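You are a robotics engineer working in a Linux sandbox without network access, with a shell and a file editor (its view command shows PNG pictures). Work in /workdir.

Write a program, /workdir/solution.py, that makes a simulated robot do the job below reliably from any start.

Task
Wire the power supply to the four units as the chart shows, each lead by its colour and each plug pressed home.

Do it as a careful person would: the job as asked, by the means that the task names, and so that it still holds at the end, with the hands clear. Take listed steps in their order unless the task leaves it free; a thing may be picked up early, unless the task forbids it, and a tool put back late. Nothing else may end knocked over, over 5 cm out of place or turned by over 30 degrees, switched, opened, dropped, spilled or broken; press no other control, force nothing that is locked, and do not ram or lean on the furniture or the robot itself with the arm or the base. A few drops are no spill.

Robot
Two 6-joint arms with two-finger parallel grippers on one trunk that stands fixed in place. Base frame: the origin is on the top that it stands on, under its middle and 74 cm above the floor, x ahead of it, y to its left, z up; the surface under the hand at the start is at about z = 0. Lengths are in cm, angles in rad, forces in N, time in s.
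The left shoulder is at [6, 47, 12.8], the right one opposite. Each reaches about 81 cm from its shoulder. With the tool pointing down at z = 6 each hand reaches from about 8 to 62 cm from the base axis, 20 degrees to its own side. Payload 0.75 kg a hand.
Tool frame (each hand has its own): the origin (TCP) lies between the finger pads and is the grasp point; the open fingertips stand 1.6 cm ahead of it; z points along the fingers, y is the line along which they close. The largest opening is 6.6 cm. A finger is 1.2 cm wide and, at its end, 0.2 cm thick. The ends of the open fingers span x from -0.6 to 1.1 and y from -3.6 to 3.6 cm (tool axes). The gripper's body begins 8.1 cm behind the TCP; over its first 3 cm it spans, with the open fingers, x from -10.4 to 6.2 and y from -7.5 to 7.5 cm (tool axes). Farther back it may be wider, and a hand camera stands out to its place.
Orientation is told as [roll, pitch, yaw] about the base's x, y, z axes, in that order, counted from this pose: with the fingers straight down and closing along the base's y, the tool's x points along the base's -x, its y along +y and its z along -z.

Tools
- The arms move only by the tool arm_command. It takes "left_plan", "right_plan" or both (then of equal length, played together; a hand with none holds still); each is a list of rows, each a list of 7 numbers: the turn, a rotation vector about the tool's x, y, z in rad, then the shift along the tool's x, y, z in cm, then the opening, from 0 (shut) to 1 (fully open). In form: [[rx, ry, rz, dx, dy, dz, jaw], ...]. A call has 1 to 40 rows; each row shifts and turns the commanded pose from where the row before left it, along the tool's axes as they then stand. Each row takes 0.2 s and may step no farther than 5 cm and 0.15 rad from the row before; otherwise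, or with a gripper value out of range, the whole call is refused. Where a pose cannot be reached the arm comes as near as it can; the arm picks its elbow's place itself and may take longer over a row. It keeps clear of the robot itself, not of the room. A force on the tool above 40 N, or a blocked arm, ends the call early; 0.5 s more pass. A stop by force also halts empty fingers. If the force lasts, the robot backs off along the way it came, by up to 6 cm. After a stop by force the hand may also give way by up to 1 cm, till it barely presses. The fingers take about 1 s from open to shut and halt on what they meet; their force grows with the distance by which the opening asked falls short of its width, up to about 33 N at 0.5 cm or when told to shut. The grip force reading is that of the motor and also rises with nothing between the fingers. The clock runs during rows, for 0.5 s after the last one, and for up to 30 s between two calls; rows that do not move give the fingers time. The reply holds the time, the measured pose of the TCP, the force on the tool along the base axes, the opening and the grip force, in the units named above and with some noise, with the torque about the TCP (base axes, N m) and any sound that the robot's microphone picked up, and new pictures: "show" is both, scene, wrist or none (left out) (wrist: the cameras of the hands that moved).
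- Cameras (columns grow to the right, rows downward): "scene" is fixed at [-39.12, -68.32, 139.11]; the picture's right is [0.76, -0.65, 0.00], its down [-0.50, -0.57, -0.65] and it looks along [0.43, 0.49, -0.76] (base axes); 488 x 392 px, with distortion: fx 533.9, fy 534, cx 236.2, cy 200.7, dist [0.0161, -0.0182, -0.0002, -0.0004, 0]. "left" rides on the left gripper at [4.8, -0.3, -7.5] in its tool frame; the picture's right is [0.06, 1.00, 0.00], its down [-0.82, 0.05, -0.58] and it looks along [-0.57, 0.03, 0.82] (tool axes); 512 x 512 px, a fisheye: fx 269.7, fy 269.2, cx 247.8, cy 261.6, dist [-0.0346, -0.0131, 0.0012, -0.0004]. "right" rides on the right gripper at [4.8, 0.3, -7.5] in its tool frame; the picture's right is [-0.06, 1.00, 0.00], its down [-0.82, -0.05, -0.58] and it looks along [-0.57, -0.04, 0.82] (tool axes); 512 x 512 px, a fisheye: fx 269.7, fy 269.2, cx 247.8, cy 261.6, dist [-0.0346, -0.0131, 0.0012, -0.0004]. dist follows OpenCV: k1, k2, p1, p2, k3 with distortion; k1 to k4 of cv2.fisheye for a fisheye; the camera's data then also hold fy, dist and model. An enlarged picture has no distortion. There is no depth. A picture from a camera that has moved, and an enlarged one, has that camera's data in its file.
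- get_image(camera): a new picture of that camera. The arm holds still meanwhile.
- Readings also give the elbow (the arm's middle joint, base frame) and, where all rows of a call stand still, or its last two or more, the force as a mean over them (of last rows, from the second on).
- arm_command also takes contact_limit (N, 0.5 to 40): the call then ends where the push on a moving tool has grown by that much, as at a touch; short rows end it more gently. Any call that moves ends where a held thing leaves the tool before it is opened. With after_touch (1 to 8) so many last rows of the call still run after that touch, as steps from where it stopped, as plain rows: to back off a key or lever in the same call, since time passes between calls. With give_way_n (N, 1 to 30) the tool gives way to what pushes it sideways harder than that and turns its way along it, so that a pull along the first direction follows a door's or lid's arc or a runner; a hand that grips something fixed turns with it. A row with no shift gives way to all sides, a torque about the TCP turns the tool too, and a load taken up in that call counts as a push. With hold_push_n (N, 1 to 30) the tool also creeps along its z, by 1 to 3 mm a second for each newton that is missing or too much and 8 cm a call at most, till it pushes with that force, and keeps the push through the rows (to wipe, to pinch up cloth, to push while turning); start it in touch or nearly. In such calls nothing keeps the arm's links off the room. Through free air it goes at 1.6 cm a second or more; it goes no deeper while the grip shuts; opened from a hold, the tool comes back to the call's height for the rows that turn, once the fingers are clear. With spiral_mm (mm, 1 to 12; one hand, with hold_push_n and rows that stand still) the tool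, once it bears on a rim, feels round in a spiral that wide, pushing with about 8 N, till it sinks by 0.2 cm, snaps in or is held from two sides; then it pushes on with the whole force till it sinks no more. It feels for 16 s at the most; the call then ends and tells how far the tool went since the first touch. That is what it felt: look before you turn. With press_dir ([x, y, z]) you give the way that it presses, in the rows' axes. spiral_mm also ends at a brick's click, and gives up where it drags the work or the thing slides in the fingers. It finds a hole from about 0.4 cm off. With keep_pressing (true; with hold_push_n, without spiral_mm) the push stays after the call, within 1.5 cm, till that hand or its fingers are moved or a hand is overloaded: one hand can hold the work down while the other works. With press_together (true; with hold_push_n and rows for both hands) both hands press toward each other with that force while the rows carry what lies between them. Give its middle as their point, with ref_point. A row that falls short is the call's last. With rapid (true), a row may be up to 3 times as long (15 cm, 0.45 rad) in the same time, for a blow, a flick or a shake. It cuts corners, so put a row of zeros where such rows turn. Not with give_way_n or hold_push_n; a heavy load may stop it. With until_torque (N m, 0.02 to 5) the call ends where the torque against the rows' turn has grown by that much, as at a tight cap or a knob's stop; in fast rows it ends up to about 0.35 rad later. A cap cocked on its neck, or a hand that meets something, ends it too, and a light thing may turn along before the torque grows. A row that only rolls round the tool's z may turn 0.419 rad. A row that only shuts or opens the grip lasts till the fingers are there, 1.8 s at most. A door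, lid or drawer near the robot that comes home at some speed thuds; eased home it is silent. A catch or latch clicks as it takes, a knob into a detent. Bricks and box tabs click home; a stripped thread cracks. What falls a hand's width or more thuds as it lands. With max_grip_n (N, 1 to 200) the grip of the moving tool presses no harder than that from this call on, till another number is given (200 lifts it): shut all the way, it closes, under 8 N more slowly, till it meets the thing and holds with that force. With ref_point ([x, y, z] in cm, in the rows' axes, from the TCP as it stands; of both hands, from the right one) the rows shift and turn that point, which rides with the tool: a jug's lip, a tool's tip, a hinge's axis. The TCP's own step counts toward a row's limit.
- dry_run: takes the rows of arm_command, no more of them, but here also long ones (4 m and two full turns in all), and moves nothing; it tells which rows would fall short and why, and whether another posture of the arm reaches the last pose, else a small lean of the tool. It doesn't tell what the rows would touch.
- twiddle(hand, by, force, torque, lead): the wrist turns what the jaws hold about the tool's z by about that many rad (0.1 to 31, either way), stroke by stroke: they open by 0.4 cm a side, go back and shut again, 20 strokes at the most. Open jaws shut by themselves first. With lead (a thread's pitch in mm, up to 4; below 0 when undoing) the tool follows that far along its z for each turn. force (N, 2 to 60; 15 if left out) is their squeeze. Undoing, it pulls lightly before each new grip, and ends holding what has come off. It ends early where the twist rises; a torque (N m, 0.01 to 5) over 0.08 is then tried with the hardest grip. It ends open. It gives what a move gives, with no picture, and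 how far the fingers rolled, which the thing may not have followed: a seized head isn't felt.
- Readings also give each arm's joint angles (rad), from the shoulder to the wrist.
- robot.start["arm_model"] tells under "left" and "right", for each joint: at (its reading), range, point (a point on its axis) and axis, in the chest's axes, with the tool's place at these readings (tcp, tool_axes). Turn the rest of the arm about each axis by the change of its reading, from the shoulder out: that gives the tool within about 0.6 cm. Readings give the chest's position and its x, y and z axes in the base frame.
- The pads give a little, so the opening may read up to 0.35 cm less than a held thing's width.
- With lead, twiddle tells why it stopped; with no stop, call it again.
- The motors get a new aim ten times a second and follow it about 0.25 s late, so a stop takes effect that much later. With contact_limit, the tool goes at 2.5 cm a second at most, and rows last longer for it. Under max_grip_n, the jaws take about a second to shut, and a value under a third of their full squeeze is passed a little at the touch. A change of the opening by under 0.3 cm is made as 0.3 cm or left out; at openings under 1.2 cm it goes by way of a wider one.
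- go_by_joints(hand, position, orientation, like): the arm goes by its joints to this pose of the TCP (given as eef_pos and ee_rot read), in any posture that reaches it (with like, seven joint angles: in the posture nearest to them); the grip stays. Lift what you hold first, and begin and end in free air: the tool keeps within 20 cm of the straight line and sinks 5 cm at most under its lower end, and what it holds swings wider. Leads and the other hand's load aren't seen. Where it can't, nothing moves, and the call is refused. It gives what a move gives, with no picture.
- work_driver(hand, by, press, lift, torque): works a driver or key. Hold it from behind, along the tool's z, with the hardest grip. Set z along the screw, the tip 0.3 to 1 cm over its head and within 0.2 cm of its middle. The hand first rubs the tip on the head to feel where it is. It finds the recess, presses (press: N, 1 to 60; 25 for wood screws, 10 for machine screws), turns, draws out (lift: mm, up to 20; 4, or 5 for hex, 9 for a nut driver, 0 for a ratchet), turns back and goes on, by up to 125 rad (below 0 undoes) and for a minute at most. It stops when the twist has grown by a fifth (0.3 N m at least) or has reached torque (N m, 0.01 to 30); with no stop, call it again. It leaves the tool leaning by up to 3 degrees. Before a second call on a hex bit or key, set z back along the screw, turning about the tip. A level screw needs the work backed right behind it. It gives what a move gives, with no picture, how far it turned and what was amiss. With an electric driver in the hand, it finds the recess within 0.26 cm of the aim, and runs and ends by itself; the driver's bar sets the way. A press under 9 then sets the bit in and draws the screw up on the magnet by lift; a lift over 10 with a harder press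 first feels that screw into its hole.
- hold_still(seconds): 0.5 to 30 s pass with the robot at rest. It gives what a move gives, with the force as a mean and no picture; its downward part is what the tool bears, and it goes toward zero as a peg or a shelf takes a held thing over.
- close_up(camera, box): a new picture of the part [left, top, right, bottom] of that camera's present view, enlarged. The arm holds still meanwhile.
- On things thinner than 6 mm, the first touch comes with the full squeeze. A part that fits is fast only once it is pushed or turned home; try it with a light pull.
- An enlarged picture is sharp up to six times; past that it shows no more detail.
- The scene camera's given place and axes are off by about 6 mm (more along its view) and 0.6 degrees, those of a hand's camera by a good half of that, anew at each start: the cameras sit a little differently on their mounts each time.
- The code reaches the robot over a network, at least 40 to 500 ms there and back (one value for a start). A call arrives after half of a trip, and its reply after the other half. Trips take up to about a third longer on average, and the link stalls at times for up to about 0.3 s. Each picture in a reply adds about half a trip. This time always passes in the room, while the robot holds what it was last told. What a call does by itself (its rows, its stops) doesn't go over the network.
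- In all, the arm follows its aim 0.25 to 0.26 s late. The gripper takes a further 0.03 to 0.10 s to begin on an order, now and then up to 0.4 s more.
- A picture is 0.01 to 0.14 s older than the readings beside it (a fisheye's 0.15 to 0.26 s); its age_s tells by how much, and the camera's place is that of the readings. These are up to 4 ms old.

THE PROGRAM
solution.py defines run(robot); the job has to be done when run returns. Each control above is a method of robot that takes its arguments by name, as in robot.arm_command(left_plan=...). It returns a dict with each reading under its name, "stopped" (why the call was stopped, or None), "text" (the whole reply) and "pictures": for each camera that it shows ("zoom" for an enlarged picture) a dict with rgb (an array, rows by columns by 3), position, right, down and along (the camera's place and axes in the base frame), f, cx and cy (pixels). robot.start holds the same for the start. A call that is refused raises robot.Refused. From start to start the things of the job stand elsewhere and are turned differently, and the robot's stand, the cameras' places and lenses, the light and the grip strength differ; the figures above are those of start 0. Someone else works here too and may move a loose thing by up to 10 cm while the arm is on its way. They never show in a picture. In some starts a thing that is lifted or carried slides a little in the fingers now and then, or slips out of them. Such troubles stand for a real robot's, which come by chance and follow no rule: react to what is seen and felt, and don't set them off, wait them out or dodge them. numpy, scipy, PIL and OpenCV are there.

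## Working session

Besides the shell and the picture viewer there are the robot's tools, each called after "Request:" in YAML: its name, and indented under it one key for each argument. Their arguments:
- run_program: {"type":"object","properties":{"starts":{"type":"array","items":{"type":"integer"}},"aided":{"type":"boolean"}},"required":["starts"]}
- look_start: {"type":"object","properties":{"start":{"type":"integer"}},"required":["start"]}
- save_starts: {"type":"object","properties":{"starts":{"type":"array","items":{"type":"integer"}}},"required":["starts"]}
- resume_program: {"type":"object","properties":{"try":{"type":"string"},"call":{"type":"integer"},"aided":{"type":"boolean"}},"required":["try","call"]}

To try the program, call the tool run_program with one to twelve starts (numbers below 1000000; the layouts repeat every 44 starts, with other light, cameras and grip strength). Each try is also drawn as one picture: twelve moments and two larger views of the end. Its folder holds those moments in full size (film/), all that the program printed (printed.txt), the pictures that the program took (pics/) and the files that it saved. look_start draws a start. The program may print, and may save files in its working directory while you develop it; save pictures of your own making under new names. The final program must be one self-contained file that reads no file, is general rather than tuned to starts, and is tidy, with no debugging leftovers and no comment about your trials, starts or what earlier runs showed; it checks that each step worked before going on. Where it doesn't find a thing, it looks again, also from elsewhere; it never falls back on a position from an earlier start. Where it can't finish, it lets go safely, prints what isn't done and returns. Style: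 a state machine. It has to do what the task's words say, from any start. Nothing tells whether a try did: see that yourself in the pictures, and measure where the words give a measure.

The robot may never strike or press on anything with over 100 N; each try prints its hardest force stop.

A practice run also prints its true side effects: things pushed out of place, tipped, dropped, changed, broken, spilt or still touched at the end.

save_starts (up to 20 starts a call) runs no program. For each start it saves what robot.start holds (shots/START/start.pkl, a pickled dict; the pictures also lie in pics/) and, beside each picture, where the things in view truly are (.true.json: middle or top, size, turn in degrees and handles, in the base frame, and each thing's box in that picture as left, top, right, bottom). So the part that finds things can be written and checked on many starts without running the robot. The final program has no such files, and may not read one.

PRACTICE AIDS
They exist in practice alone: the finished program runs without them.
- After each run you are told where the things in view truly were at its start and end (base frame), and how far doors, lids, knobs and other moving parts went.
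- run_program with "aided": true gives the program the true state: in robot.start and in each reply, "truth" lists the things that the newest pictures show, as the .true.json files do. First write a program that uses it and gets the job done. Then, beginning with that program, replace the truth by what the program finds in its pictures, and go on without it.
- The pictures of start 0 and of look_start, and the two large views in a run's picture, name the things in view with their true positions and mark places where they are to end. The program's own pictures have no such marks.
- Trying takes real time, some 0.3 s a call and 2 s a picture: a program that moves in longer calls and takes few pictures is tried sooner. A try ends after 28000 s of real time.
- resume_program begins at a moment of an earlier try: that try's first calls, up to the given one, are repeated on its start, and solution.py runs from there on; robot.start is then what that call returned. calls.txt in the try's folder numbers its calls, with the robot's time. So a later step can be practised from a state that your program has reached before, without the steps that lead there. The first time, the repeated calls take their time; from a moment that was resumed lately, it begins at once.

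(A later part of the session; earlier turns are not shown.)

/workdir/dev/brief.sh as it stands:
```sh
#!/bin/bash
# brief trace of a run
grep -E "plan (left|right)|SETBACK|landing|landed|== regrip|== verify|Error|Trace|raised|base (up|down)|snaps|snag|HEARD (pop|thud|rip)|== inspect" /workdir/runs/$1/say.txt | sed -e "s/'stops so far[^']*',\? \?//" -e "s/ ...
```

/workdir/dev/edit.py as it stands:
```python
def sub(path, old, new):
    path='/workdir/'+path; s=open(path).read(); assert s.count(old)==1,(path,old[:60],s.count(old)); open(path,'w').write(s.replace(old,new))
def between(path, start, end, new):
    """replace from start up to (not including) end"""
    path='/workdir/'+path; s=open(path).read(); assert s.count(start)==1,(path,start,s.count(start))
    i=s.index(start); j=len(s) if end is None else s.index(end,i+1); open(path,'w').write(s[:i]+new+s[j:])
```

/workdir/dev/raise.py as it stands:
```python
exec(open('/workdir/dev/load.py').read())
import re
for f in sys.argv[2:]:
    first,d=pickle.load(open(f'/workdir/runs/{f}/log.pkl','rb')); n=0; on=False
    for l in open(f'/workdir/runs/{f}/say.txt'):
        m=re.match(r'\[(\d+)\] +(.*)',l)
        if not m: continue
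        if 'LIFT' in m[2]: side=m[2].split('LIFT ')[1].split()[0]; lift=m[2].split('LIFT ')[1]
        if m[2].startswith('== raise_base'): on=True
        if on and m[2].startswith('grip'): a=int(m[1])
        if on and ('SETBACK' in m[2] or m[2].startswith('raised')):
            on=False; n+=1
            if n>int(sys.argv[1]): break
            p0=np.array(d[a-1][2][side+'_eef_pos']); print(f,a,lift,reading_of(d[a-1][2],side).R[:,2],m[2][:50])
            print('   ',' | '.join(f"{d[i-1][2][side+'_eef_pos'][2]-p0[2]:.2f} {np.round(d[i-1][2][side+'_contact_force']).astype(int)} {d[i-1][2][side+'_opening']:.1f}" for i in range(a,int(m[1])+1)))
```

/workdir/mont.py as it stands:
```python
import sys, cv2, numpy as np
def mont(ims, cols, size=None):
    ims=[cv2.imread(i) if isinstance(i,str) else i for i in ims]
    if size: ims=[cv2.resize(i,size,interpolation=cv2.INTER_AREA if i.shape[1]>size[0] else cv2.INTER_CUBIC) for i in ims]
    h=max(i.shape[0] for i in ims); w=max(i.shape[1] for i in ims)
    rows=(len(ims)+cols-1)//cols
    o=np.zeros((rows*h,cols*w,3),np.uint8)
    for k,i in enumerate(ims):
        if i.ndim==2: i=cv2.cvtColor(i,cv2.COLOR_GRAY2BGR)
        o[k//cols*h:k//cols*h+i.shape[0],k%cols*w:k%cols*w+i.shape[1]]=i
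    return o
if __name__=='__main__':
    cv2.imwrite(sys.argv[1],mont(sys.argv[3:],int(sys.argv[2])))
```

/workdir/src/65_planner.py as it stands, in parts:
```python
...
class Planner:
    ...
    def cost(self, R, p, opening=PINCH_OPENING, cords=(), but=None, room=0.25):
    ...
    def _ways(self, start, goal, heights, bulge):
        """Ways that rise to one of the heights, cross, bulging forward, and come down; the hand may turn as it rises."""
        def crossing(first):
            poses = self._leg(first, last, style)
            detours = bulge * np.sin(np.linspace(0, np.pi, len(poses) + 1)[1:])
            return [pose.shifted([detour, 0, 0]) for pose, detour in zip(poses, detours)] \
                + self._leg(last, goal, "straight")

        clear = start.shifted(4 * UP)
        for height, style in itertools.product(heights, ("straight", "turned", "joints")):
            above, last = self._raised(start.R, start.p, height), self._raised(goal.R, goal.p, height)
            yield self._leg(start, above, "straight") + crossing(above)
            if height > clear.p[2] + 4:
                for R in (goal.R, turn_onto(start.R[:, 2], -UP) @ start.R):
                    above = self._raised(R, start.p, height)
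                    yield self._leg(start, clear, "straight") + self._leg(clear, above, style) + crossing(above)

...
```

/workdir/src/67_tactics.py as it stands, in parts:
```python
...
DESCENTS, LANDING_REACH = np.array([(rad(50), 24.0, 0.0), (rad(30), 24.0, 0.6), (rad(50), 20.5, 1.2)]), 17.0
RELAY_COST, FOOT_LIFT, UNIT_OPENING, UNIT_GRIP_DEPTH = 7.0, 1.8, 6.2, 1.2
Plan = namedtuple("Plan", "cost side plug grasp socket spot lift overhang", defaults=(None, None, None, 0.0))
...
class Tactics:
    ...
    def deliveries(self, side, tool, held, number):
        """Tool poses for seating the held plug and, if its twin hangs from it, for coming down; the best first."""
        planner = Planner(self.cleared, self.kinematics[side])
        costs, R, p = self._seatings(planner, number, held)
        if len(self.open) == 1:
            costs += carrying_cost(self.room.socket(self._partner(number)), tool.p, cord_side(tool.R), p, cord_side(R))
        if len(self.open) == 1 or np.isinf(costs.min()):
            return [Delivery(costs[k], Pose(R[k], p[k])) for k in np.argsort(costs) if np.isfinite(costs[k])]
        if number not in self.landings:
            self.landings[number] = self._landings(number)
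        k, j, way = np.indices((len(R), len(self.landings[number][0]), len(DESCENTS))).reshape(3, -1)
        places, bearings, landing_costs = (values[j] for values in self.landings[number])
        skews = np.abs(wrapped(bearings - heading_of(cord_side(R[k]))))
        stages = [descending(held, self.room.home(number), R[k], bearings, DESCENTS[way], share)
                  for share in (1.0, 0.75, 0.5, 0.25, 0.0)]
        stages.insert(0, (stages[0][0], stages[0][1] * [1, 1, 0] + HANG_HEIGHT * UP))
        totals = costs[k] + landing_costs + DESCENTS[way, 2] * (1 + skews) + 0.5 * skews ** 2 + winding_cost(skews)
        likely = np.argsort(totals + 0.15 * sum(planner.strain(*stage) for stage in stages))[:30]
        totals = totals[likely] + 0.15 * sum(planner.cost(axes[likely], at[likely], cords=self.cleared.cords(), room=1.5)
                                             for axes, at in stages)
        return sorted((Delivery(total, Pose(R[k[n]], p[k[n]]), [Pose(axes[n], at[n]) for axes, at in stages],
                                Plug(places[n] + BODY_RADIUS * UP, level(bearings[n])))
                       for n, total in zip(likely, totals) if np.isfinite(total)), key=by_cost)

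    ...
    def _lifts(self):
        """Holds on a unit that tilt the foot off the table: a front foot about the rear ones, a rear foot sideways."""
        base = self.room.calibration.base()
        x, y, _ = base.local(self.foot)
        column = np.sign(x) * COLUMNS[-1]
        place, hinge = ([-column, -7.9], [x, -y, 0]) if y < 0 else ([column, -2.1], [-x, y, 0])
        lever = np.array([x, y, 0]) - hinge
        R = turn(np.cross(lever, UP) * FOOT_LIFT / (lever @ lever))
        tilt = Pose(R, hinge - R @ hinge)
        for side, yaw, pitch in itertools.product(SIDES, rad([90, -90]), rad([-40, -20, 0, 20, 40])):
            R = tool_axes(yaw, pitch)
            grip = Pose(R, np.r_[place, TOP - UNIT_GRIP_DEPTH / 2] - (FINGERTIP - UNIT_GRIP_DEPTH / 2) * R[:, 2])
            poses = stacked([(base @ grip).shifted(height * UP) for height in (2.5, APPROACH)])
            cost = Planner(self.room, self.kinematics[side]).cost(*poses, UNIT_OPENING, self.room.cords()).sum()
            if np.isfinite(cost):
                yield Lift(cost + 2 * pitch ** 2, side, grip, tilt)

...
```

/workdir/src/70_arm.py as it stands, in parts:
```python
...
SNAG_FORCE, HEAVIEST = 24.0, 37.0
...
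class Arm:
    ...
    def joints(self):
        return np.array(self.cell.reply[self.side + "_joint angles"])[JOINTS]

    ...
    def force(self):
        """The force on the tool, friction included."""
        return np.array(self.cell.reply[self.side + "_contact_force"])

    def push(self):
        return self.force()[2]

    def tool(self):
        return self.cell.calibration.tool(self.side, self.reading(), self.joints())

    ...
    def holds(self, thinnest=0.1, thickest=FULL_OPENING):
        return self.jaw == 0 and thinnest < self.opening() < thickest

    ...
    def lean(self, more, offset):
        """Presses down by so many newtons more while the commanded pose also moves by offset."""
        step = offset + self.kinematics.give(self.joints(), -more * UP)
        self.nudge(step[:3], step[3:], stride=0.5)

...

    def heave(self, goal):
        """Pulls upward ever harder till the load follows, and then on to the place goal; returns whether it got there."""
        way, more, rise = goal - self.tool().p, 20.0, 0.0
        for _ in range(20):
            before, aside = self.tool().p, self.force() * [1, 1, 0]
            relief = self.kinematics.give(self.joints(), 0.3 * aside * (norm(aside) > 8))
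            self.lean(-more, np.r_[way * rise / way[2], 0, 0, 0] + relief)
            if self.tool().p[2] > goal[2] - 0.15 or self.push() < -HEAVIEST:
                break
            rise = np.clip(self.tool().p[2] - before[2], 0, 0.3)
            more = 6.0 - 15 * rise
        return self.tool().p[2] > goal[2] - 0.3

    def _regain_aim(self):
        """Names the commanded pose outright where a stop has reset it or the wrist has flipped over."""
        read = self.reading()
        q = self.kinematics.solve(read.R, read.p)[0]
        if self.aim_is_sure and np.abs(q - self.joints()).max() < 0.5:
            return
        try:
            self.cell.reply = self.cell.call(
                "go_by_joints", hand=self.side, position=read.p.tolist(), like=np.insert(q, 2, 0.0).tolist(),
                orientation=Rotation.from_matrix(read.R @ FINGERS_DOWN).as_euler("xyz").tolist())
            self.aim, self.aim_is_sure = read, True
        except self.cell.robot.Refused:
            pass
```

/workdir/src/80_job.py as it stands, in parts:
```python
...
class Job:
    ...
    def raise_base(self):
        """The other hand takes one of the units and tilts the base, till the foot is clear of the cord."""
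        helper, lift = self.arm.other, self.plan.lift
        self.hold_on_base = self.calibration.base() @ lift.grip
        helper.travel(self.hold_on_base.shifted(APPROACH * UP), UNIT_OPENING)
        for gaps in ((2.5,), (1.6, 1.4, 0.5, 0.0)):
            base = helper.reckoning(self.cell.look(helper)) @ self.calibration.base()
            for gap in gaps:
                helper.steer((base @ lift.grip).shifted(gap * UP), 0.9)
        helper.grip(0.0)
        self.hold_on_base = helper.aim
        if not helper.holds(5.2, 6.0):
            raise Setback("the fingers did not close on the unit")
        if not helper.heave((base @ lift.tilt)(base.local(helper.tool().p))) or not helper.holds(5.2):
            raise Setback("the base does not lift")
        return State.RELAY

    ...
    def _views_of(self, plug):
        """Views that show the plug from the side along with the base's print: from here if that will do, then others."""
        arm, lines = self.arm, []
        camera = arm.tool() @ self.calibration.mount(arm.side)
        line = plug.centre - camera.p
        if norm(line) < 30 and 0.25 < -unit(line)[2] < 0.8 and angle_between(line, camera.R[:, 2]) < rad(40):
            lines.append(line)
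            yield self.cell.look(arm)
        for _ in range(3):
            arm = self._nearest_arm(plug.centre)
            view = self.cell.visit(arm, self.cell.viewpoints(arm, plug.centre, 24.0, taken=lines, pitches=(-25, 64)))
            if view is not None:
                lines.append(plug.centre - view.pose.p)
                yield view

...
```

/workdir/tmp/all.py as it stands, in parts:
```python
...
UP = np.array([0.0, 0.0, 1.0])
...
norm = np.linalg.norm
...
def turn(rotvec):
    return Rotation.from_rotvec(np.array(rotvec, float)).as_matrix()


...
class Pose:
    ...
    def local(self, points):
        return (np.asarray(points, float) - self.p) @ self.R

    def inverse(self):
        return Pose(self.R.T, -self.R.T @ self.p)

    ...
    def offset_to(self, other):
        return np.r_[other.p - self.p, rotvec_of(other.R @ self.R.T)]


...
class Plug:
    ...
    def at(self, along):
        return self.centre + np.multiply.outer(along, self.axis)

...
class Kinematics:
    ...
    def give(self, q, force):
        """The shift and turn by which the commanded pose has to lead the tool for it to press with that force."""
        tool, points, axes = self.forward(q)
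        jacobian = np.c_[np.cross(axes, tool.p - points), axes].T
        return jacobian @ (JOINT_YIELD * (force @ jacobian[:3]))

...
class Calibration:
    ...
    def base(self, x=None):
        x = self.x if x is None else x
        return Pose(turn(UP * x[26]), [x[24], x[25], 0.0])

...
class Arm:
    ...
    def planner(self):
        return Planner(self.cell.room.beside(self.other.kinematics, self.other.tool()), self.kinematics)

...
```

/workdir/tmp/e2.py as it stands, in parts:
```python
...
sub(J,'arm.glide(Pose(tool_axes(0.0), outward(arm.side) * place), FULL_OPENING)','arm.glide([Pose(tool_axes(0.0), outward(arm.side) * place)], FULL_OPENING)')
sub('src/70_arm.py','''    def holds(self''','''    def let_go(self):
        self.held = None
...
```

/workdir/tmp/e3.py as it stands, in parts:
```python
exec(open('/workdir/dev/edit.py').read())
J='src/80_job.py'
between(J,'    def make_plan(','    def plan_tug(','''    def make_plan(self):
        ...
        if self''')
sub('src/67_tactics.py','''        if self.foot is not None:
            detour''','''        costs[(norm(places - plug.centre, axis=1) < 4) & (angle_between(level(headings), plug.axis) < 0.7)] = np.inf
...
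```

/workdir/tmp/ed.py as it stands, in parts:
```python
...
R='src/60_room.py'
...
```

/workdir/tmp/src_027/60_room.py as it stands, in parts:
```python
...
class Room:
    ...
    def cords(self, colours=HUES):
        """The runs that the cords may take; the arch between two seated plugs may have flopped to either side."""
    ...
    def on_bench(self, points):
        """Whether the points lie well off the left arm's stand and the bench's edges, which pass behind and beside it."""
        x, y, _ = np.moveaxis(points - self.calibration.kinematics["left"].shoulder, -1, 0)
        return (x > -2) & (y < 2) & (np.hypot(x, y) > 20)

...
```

View /workdir/runs/035_start13/rep.png

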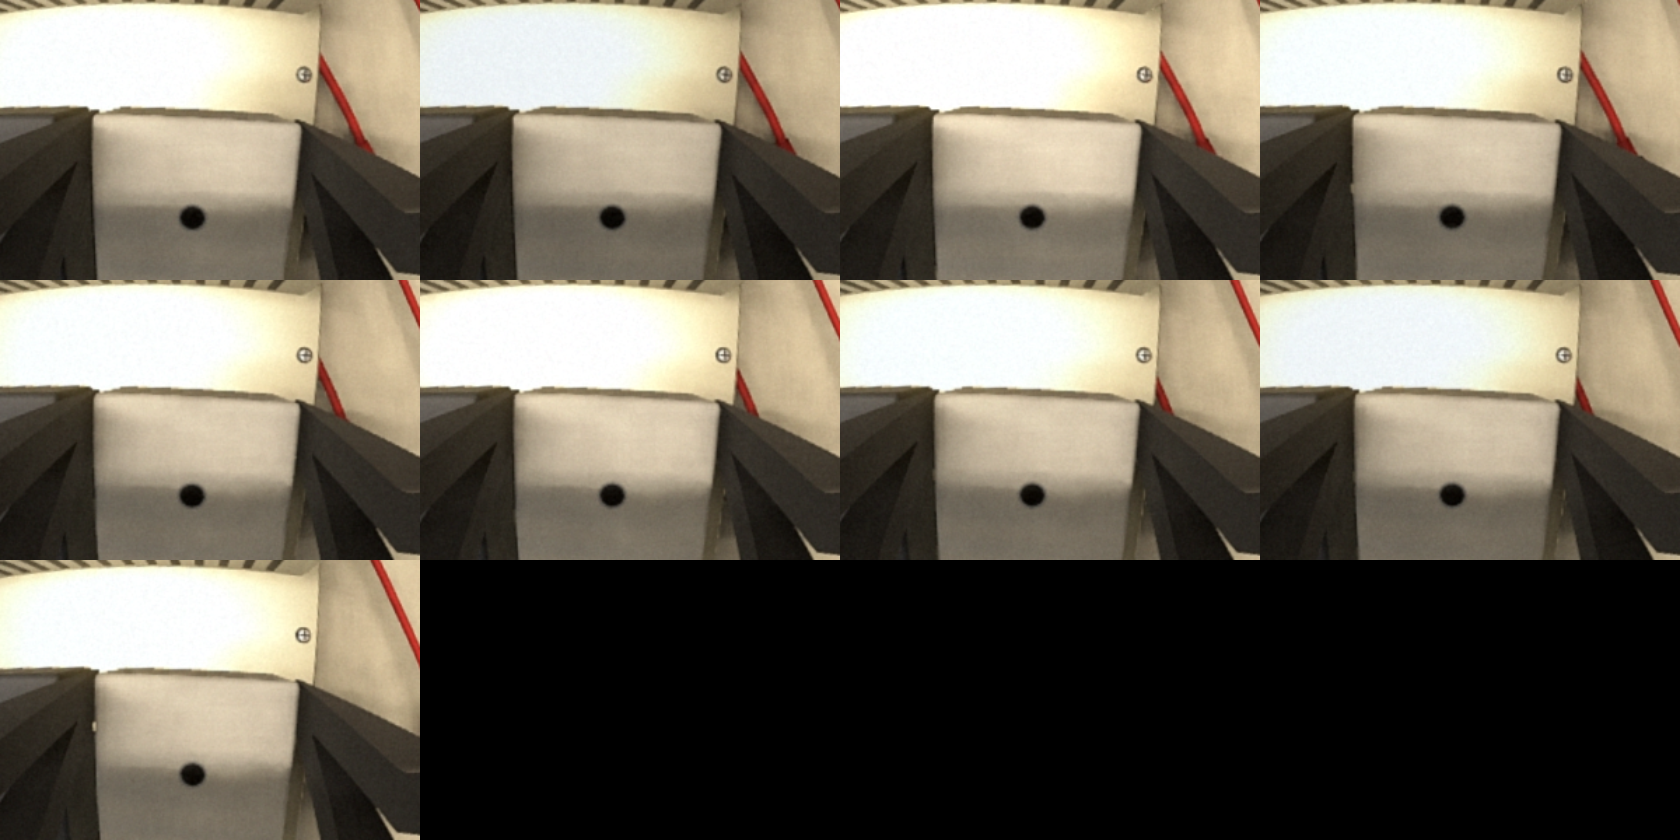

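```bash
cd /workdir && python - <<'E'
exec(open('dev/edit.py').read())
between('src/70_arm.py','''    def heave(self, goal):''','''    def _regain_aim(self):''','''    def heave(self, goal):
        """Pulls up ever harder till the load follows, and then on to the height of goal; returns whether it got there.

        The load can pivot between the pads; the wrist follows the rest of its turn."""
        start, more, rise = self.tool(), 20.0, 0.0
        shift, spin = np.split(start.offset_to(goal), 2)
        spin -= (spin @ start.R[:, 1]) * start.R[:, 1]
        way = np.r_[shift + np.cross(spin, self.kinematics.hand * start.R[:, 2]), spin] / shift[2]
        for _ in range(20):
            before, aside = self.tool().p[2], self.force() * [1, 1, 0]
            self.lean(-more, rise * way + self.kinematics.give(self.joints(), 0.3 * aside * (norm(aside) > 8)))
            if self.tool().p[2] > goal.p[2] - 0.15 or self.push() < -HEAVIEST:
                break
            rise = np.clip(self.tool().p[2] - before, 0, min(0.3, goal.p[2] - self.tool().p[2]))
            more = 6.0 if self.tool().p[2] < start.p[2] + 0.15 else 4.0 - 10 * rise
        return self.tool().p[2] > goal.p[2] - 0.3

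''')
sub('src/80_job.py','''        if not helper.heave((base @ lift.tilt)(base.local(helper.tool().p))) or not helper.holds(5.2):''','''        if not helper.heave(base @ lift.tilt @ base.inverse() @ helper.tool()) or not helper.holds(5.2):''')
sub('src/67_tactics.py','''        place, hinge = ([-column, -7.9], [x, -y, 0]) if y < 0 else ([column, -2.1], [-x, y, 0])
''','''        place, hinge, height = ([-column, -7.9], [x, -y, 0], 1.8) if y < 0 else ([column, -2.1], [-x, y, 0], 1.2)
''')
sub('src/67_tactics.py','np.cross(lever, UP) * FOOT_LIFT /','np.cross(lever, UP) * height /')
sub('src/67_tactics.py','RELAY_COST, FOOT_LIFT, UNIT_OPENING, UNIT_GRIP_DEPTH = 7.0, 1.8, 6.2, 1.2','RELAY_COST, UNIT_OPENING, UNIT_GRIP_DEPTH = 7.0, 6.2, 1.2')
E
./build.sh "STOP['calls']=130"
```

```text
(no output)
```

Request:
run_program:
  starts: [13,57]
  aided: true

```text
start 13: the program ran to its end; ended at 223 s after 135 calls; force stops 0; side effects: none; picture: runs/036_start13/film.png
truly, at the start (base frame, cm): red lead middle [41.5, -7.6, 0.3]; red plug middle [32.6, -9.6, 0.7], turned 116.0 degrees; red plug middle [34.4, -13.4, 0.7], turned 116.0 degrees; blue lead middle [51.9, 36.5, 0.3]; blue plug middle [42.8, 36.2, 0.7], turned 106.0 degrees; blue plug middle [43.9, 32.1, 0.7], turned 106.0 degrees; yellow lead middle [37.9, 25.7, 0.3]; yellow plug middle [32.3, 33.0, 0.7], turned 51.0 degrees; yellow plug middle [29.7, 29.7, 0.7], turned 51.0 degrees; green lead middle [38.5, -26.4, 0.3]; green plug middle [30.8, -21.4, 0.7], turned 70.0 degrees; green plug middle [29.3, -25.3, 0.7], turned 70.0 degrees; machine base middle [38.7, 7.4, 2.3], turned -96.0 degrees; wiring chart middle [62.5, -1.1, 13.3], turned -100.0 degrees; new temperature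 probe middle [32.4, -37.6, 2.8], turned -96.0 degrees; probe holder middle [32.4, -37.6, 1.2], turned -96.0 degrees
truly, at the end (base frame, cm): red lead middle [30.5, 11.7, 7.8]; red plug middle [20.1, 10.9, 1.1], turned 98.0 degrees; red plug middle [34.3, 4.4, 6.0], turned -166.0 degrees; blue lead middle [51.9, 36.5, 0.3]; blue plug middle [42.8, 36.2, 0.7], turned 106.0 degrees; blue plug middle [43.9, 32.1, 0.7], turned 106.0 degrees; yellow lead middle [37.9, 25.7, 0.3]; yellow plug middle [32.3, 33.0, 0.7], turned 51.0 degrees; yellow plug middle [29.7, 29.7, 0.7], turned 51.0 degrees; green lead middle [38.5, -26.4, 0.3]; green plug middle [30.8, -21.4, 0.7], turned 70.0 degrees; green plug middle [29.3, -25.3, 0.7], turned 70.0 degrees; machine base middle [38.8, 7.3, 2.3], turned -95.0 degrees; head cover middle [28.3, -57.5, 6.7], turned -96.0 degrees; new temperature probe middle [32.4, -37.6, 2.8], turned -96.0 degrees; probe holder middle [32.4, -37.6, 1.2], turned -96.0 degrees

start 57: the program ran to its end; ended at 230 s after 132 calls; force stops 0; side effects: none; picture: runs/036_start57/film.png
truly, at the start (base frame, cm): red lead middle [41.5, -7.6, 0.3]; red plug middle [32.6, -9.6, 0.7], turned 116.0 degrees; red plug middle [34.4, -13.4, 0.7], turned 116.0 degrees; blue lead middle [51.9, 36.5, 0.3]; blue plug middle [42.8, 36.2, 0.7], turned 106.0 degrees; blue plug middle [43.9, 32.1, 0.7], turned 106.0 degrees; yellow lead middle [37.9, 25.7, 0.3]; yellow plug middle [32.3, 33.0, 0.7], turned 51.0 degrees; yellow plug middle [29.7, 29.7, 0.7], turned 51.0 degrees; green lead middle [38.5, -26.4, 0.3]; green plug middle [30.8, -21.4, 0.7], turned 70.0 degrees; green plug middle [29.3, -25.3, 0.7], turned 70.0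 degrees; machine base middle [38.7, 7.4, 2.3], turned -96.0 degrees; wiring chart middle [62.5, -1.1, 13.3], turned -100.0 degrees; new temperature probe middle [32.4, -37.6, 2.8], turned -96.0 degrees; probe holder middle [32.4, -37.6, 1.2], turned -96.0 degrees
truly, at the end (base frame, cm): red lead middle [30.1, 11.7, 7.8]; red plug middle [19.6, 10.6, 1.1], turned 100.0 degrees; red plug middle [34.3, 4.5, 6.0], turned -161.0 degrees; blue lead middle [51.9, 36.5, 0.3]; blue plug middle [42.8, 36.2, 0.7], turned 106.0 degrees; blue plug middle [43.9, 32.1, 0.7], turned 106.0 degrees; yellow lead middle [37.9, 25.7, 0.3]; yellow plug middle [32.3, 33.0, 0.7], turned 51.0 degrees; yellow plug middle [29.7, 29.7, 0.7], turned 51.0 degrees; green lead middle [38.5, -26.4, 0.3]; green plug middle [30.8, -21.4, 0.7], turned 70.0 degrees; green plug middle [29.3, -25.3, 0.7], turned 70.0 degrees; machine base middle [38.8, 7.3, 2.3], turned -96.0 degrees; new temperature probe middle [32.4, -37.6, 2.8], turned -96.0 degrees; head cover middle [28.3, -57.5, 6.7], turned -96.0 degrees; probe holder middle [32.4, -37.6, 1.2], turned -96.0 degrees
```

```bash
cd /workdir && for s in 13 57; do dev/brief.sh 036_start$s; python dev/raise.py 2 036_start$s | cut -c1-500; done
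```

```text
[41] plan right 105 cost 9.1 red [ 34.35 -13.78 0.65] [ 18.99 -17.99 0.64] LIFT left [ 9.9 -2.44 4.94]
[78] raised [ 0.55 -0.49 1.03] [0.4, -1.0, -27.7] 5.58
[79] base up [([39.1, 7.2, 2.8], -94.0, 2)] TRUE [33.2, -8.7, 0.7] y108 t90 [33.8, -13.5, 2.9] y117 t92
[91] base down [([38.8, 7.3, 2.3], -95.0, 0)] TRUE [19.5, -7.5, 0.7] y72 t90 [19.3, -17.9, 0.7] y109 t90
[95] plan right 52 cost 5.2 red [ 18.95 -17.97 0.94] LAMP 
[109] landing [18.33 9.97 0.64] cs 111 bearing 160
[110] landed TRUE [19.8, 10.8, 1.6] y101 t51 [34.3, 4.7, 10.4] y-163 t2
[135] wall 446
036_start13 71 left [ 9.9  -2.44  4.94] [ 0.38 -0.01 -0.92] raised [ 0.55 -0.49  1.03] [0.4, -1.0, -27.7] 5.58
    0.00 [ 2 -5  7] 5.6 | -0.01 [  0   0 -12] 5.6 | -0.01 [ -6   9 -17] 5.6 | 0.11 [ -6  12 -22] 5.6 | 0.46 [ -3   9 -25] 5.6 | 0.48 [ -2   2 -24] 5.6 | 0.89 [ -4   6 -26] 5.6 | 0.93 [  0  -1 -28] 5.6
[41] plan right 105 cost 9.0 red [ 34.39 -13.79 0.69] [ 19.05 -18.03 0.64] LIFT left [ 9.9 -2.44 4.94]
[78] raised [ 0.84 -0.43 0.97] [0.2, -3.1, -25.1] 5.58
[79] base up [([39.1, 7.2, 2.8], -94.0, 2)] TRUE [33.6, -8.7, 0.7] y116 t90 [34.0, -13.4, 3.1] y118 t93
[91] base down [([38.8, 7.3, 2.3], -96.0, 0)] TRUE [20.0, -7.2, 0.7] y69 t90 [19.4, -17.9, 0.7] y107 t90
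[95] plan right 52 cost 5.2 red [ 19.22 -18.02 0.9 ] LAMP 
[109] landing [18.31 9.99 0.64] cs 110 bearing 160
[110] landed TRUE [19.4, 10.3, 1.5] y101 t53 [34.2, 4.4, 10.3] y-160 t2
[132] wall 453
036_start57 71 left [ 9.9  -2.44  4.94] [ 0.39 -0.01 -0.92] raised [ 0.84 -0.43  0.97] [0.2, -3.1, -25.1] 5.58
    0.00 [ 1 -2  3] 5.6 | -0.03 [  0   0 -12] 5.6 | 0.07 [ -9  18 -20] 5.6 | 0.27 [  1  -3 -19] 5.6 | 0.30 [ -4  11 -24] 5.6 | 0.50 [ -2   4 -25] 5.6 | 0.63 [ -2   4 -25] 5.6 | 0.92 [  0  -3 -25] 5.6
```

```bash
cd /workdir && grep -h -o "HEARD [a-z ]*" runs/*/say.txt | sort | uniq -c; grep -l "HEARD rip\|HEARD tear" runs/*/say.txt; cat src/75_cell.py | sed -n 1,45p; awk 'length>120{print FILENAME": "FNR": "length}' src/*.py
```

```text
      1 HEARD pop
    101 HEARD snap
      2 HEARD thud


# ---------------------------------------------------------------- the robot and what it sees

class Cell:
    """The two arms, their cameras, the running calibration and the room."""

    def __init__(self, robot):
        self.robot, self.reply = robot, robot.start
        start = robot.start
        chest = Pose(Rotation.from_matrix(np.array(start["chest axes"]).T).as_matrix(), start["chest position"])
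        kinematics = {side: Kinematics(start["arm_model"][side], chest) for side in SIDES}
        mounts = {side: reading_of(start, side).inverse() @ View(start["pictures"][side]).pose for side in SIDES}
        self.calibration = Calibration(kinematics, mounts)
        self.room = Room(self.calibration)
        self.arms = {side: Arm(self, side) for side in SIDES}
        self.finder = BaseFinder()
        self.heard = Counter()

    def call(self, control, **arguments):
        """Uses one of the robot's controls, counting the sounds of plugs that snap home or pop out."""
        reply = getattr(self.robot, control)(**arguments)
        self.heard.update(sound for sound in ("snap", "pop") if sound in str(reply.get("heard")))
        return reply

    def _hand_view(self, arm, picture, light=None):
        mount = self.calibration.mount(arm.side)
        view = View(picture, mount, arm.opening(), light)
        view.pose = arm.tool() @ mount
        return view

    def first_picture(self, arm):
        return self._hand_view(arm, self.robot.start["pictures"][arm.side])

    def picture(self, arm):
        return self._hand_view(arm, self.call("get_image", camera=arm.side)["pictures"][arm.side])

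    def look(self, arm):
        """A new picture from the arm's camera, placed by the base where that shows in it."""
        view = self.picture(arm)
        view.marks = self._sight_base(arm, view)
        if not view.marks and self._marks_due(view) >= 12 and self._seek_base(view, 13.0, 30):
            view.marks = self._sight_base(arm, view)
        return view

src/60_room.py: 101: 122
src/65_planner.py: 247: 121
src/67_tactics.py: 113: 121
src/80_job.py: 586: 121
```

```bash
cd /workdir && python - <<'E'
exec(open('/workdir/dev/load.py').read())
import os
for f in sorted(glob.glob('runs/01[0-9]_start*/log.pkl')+glob.glob('runs/02[0-2]_start*/log.pkl')):
    try: d=pickle.load(open(f,'rb'))[1]
    except Exception as e: continue
    try:
      for i,(n,kw,r) in enumerate(d,1):
        h=str(r.get('heard'))
        if h!='None' and 'snap' not in h and 'pop' not in h: print(f[5:16],i,h[:70],r.get('left_contact_force'),r.get('right_contact_force'),(r.get('stopped') or '')[:90])
    except Exception as e: pass
E
```

```text
019_start0/ 51 rip, thud [-1.1, 3.4, -3.4] [2.0, -0.3, 1.6] stopped in row 17 (left hand): the held thing left the tool; the commanded pose is now the
019_start2/ 517 rip, thud, thud [-0.7, 1.4, -0.8] [1.8, -0.4, 1.5] stopped in row 17 (left hand): the held thing left the tool; the commanded pose is now the
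022_start0/ 711 thud [-9.3, 6.8, 1.3] [3.0, 1.1, -3.2] 
022_start3/ 422 thud [-1.8, 3.4, -1.3] [-1.2, 0.9, -0.3] stopped in row 8 (left hand): the held thing left the tool; the commanded pose is now the 
022_start7/ 590 thud [0.2, 0.2, 0.5] [1.7, 1.9, 0.8] stopped in row 6 (right hand): the held thing left the tool; the commanded pose is now the
022_start7/ 701 thud [0.2, 4.7, -5.6] [0.9, 0.0, 1.4] 
```

```bash
cd /workdir && python - <<'E'
exec(open('dev/edit.py').read())
sub('src/60_room.py',"Whether the points lie well off the left arm's stand and the bench's edges, which pass behind and beside it.","Whether the points lie well off the left arm's stand and the bench's edges behind and beside it.")
sub('src/65_planner.py',"Ways that rise to one of the heights, cross, bulging forward, and come down; the hand may turn as it rises.","Ways that rise to one of the heights, cross in a bulge and come down; the hand may turn as it rises.")
sub('src/67_tactics.py','''        totals = totals[likely] + 0.15 * sum(planner.cost(axes[likely], at[likely], cords=self.cleared.cords(), room=1.5)
''','''        cords = self.cleared.cords()
        totals = totals[likely] + 0.15 * sum(planner.cost(axes[likely], at[likely], cords=cords, room=1.5)
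''')
sub('src/80_job.py',"Views that show the plug from the side along with the base's print: from here if that will do, then others.","Views of the plug from the side that also show the base's print: from here if that will do, then others.")
E
awk 'length>120{print FILENAME": "FNR": "length}' src/*.py; ./build.sh "STOP['calls']=850"
```

```text
(no output)
```

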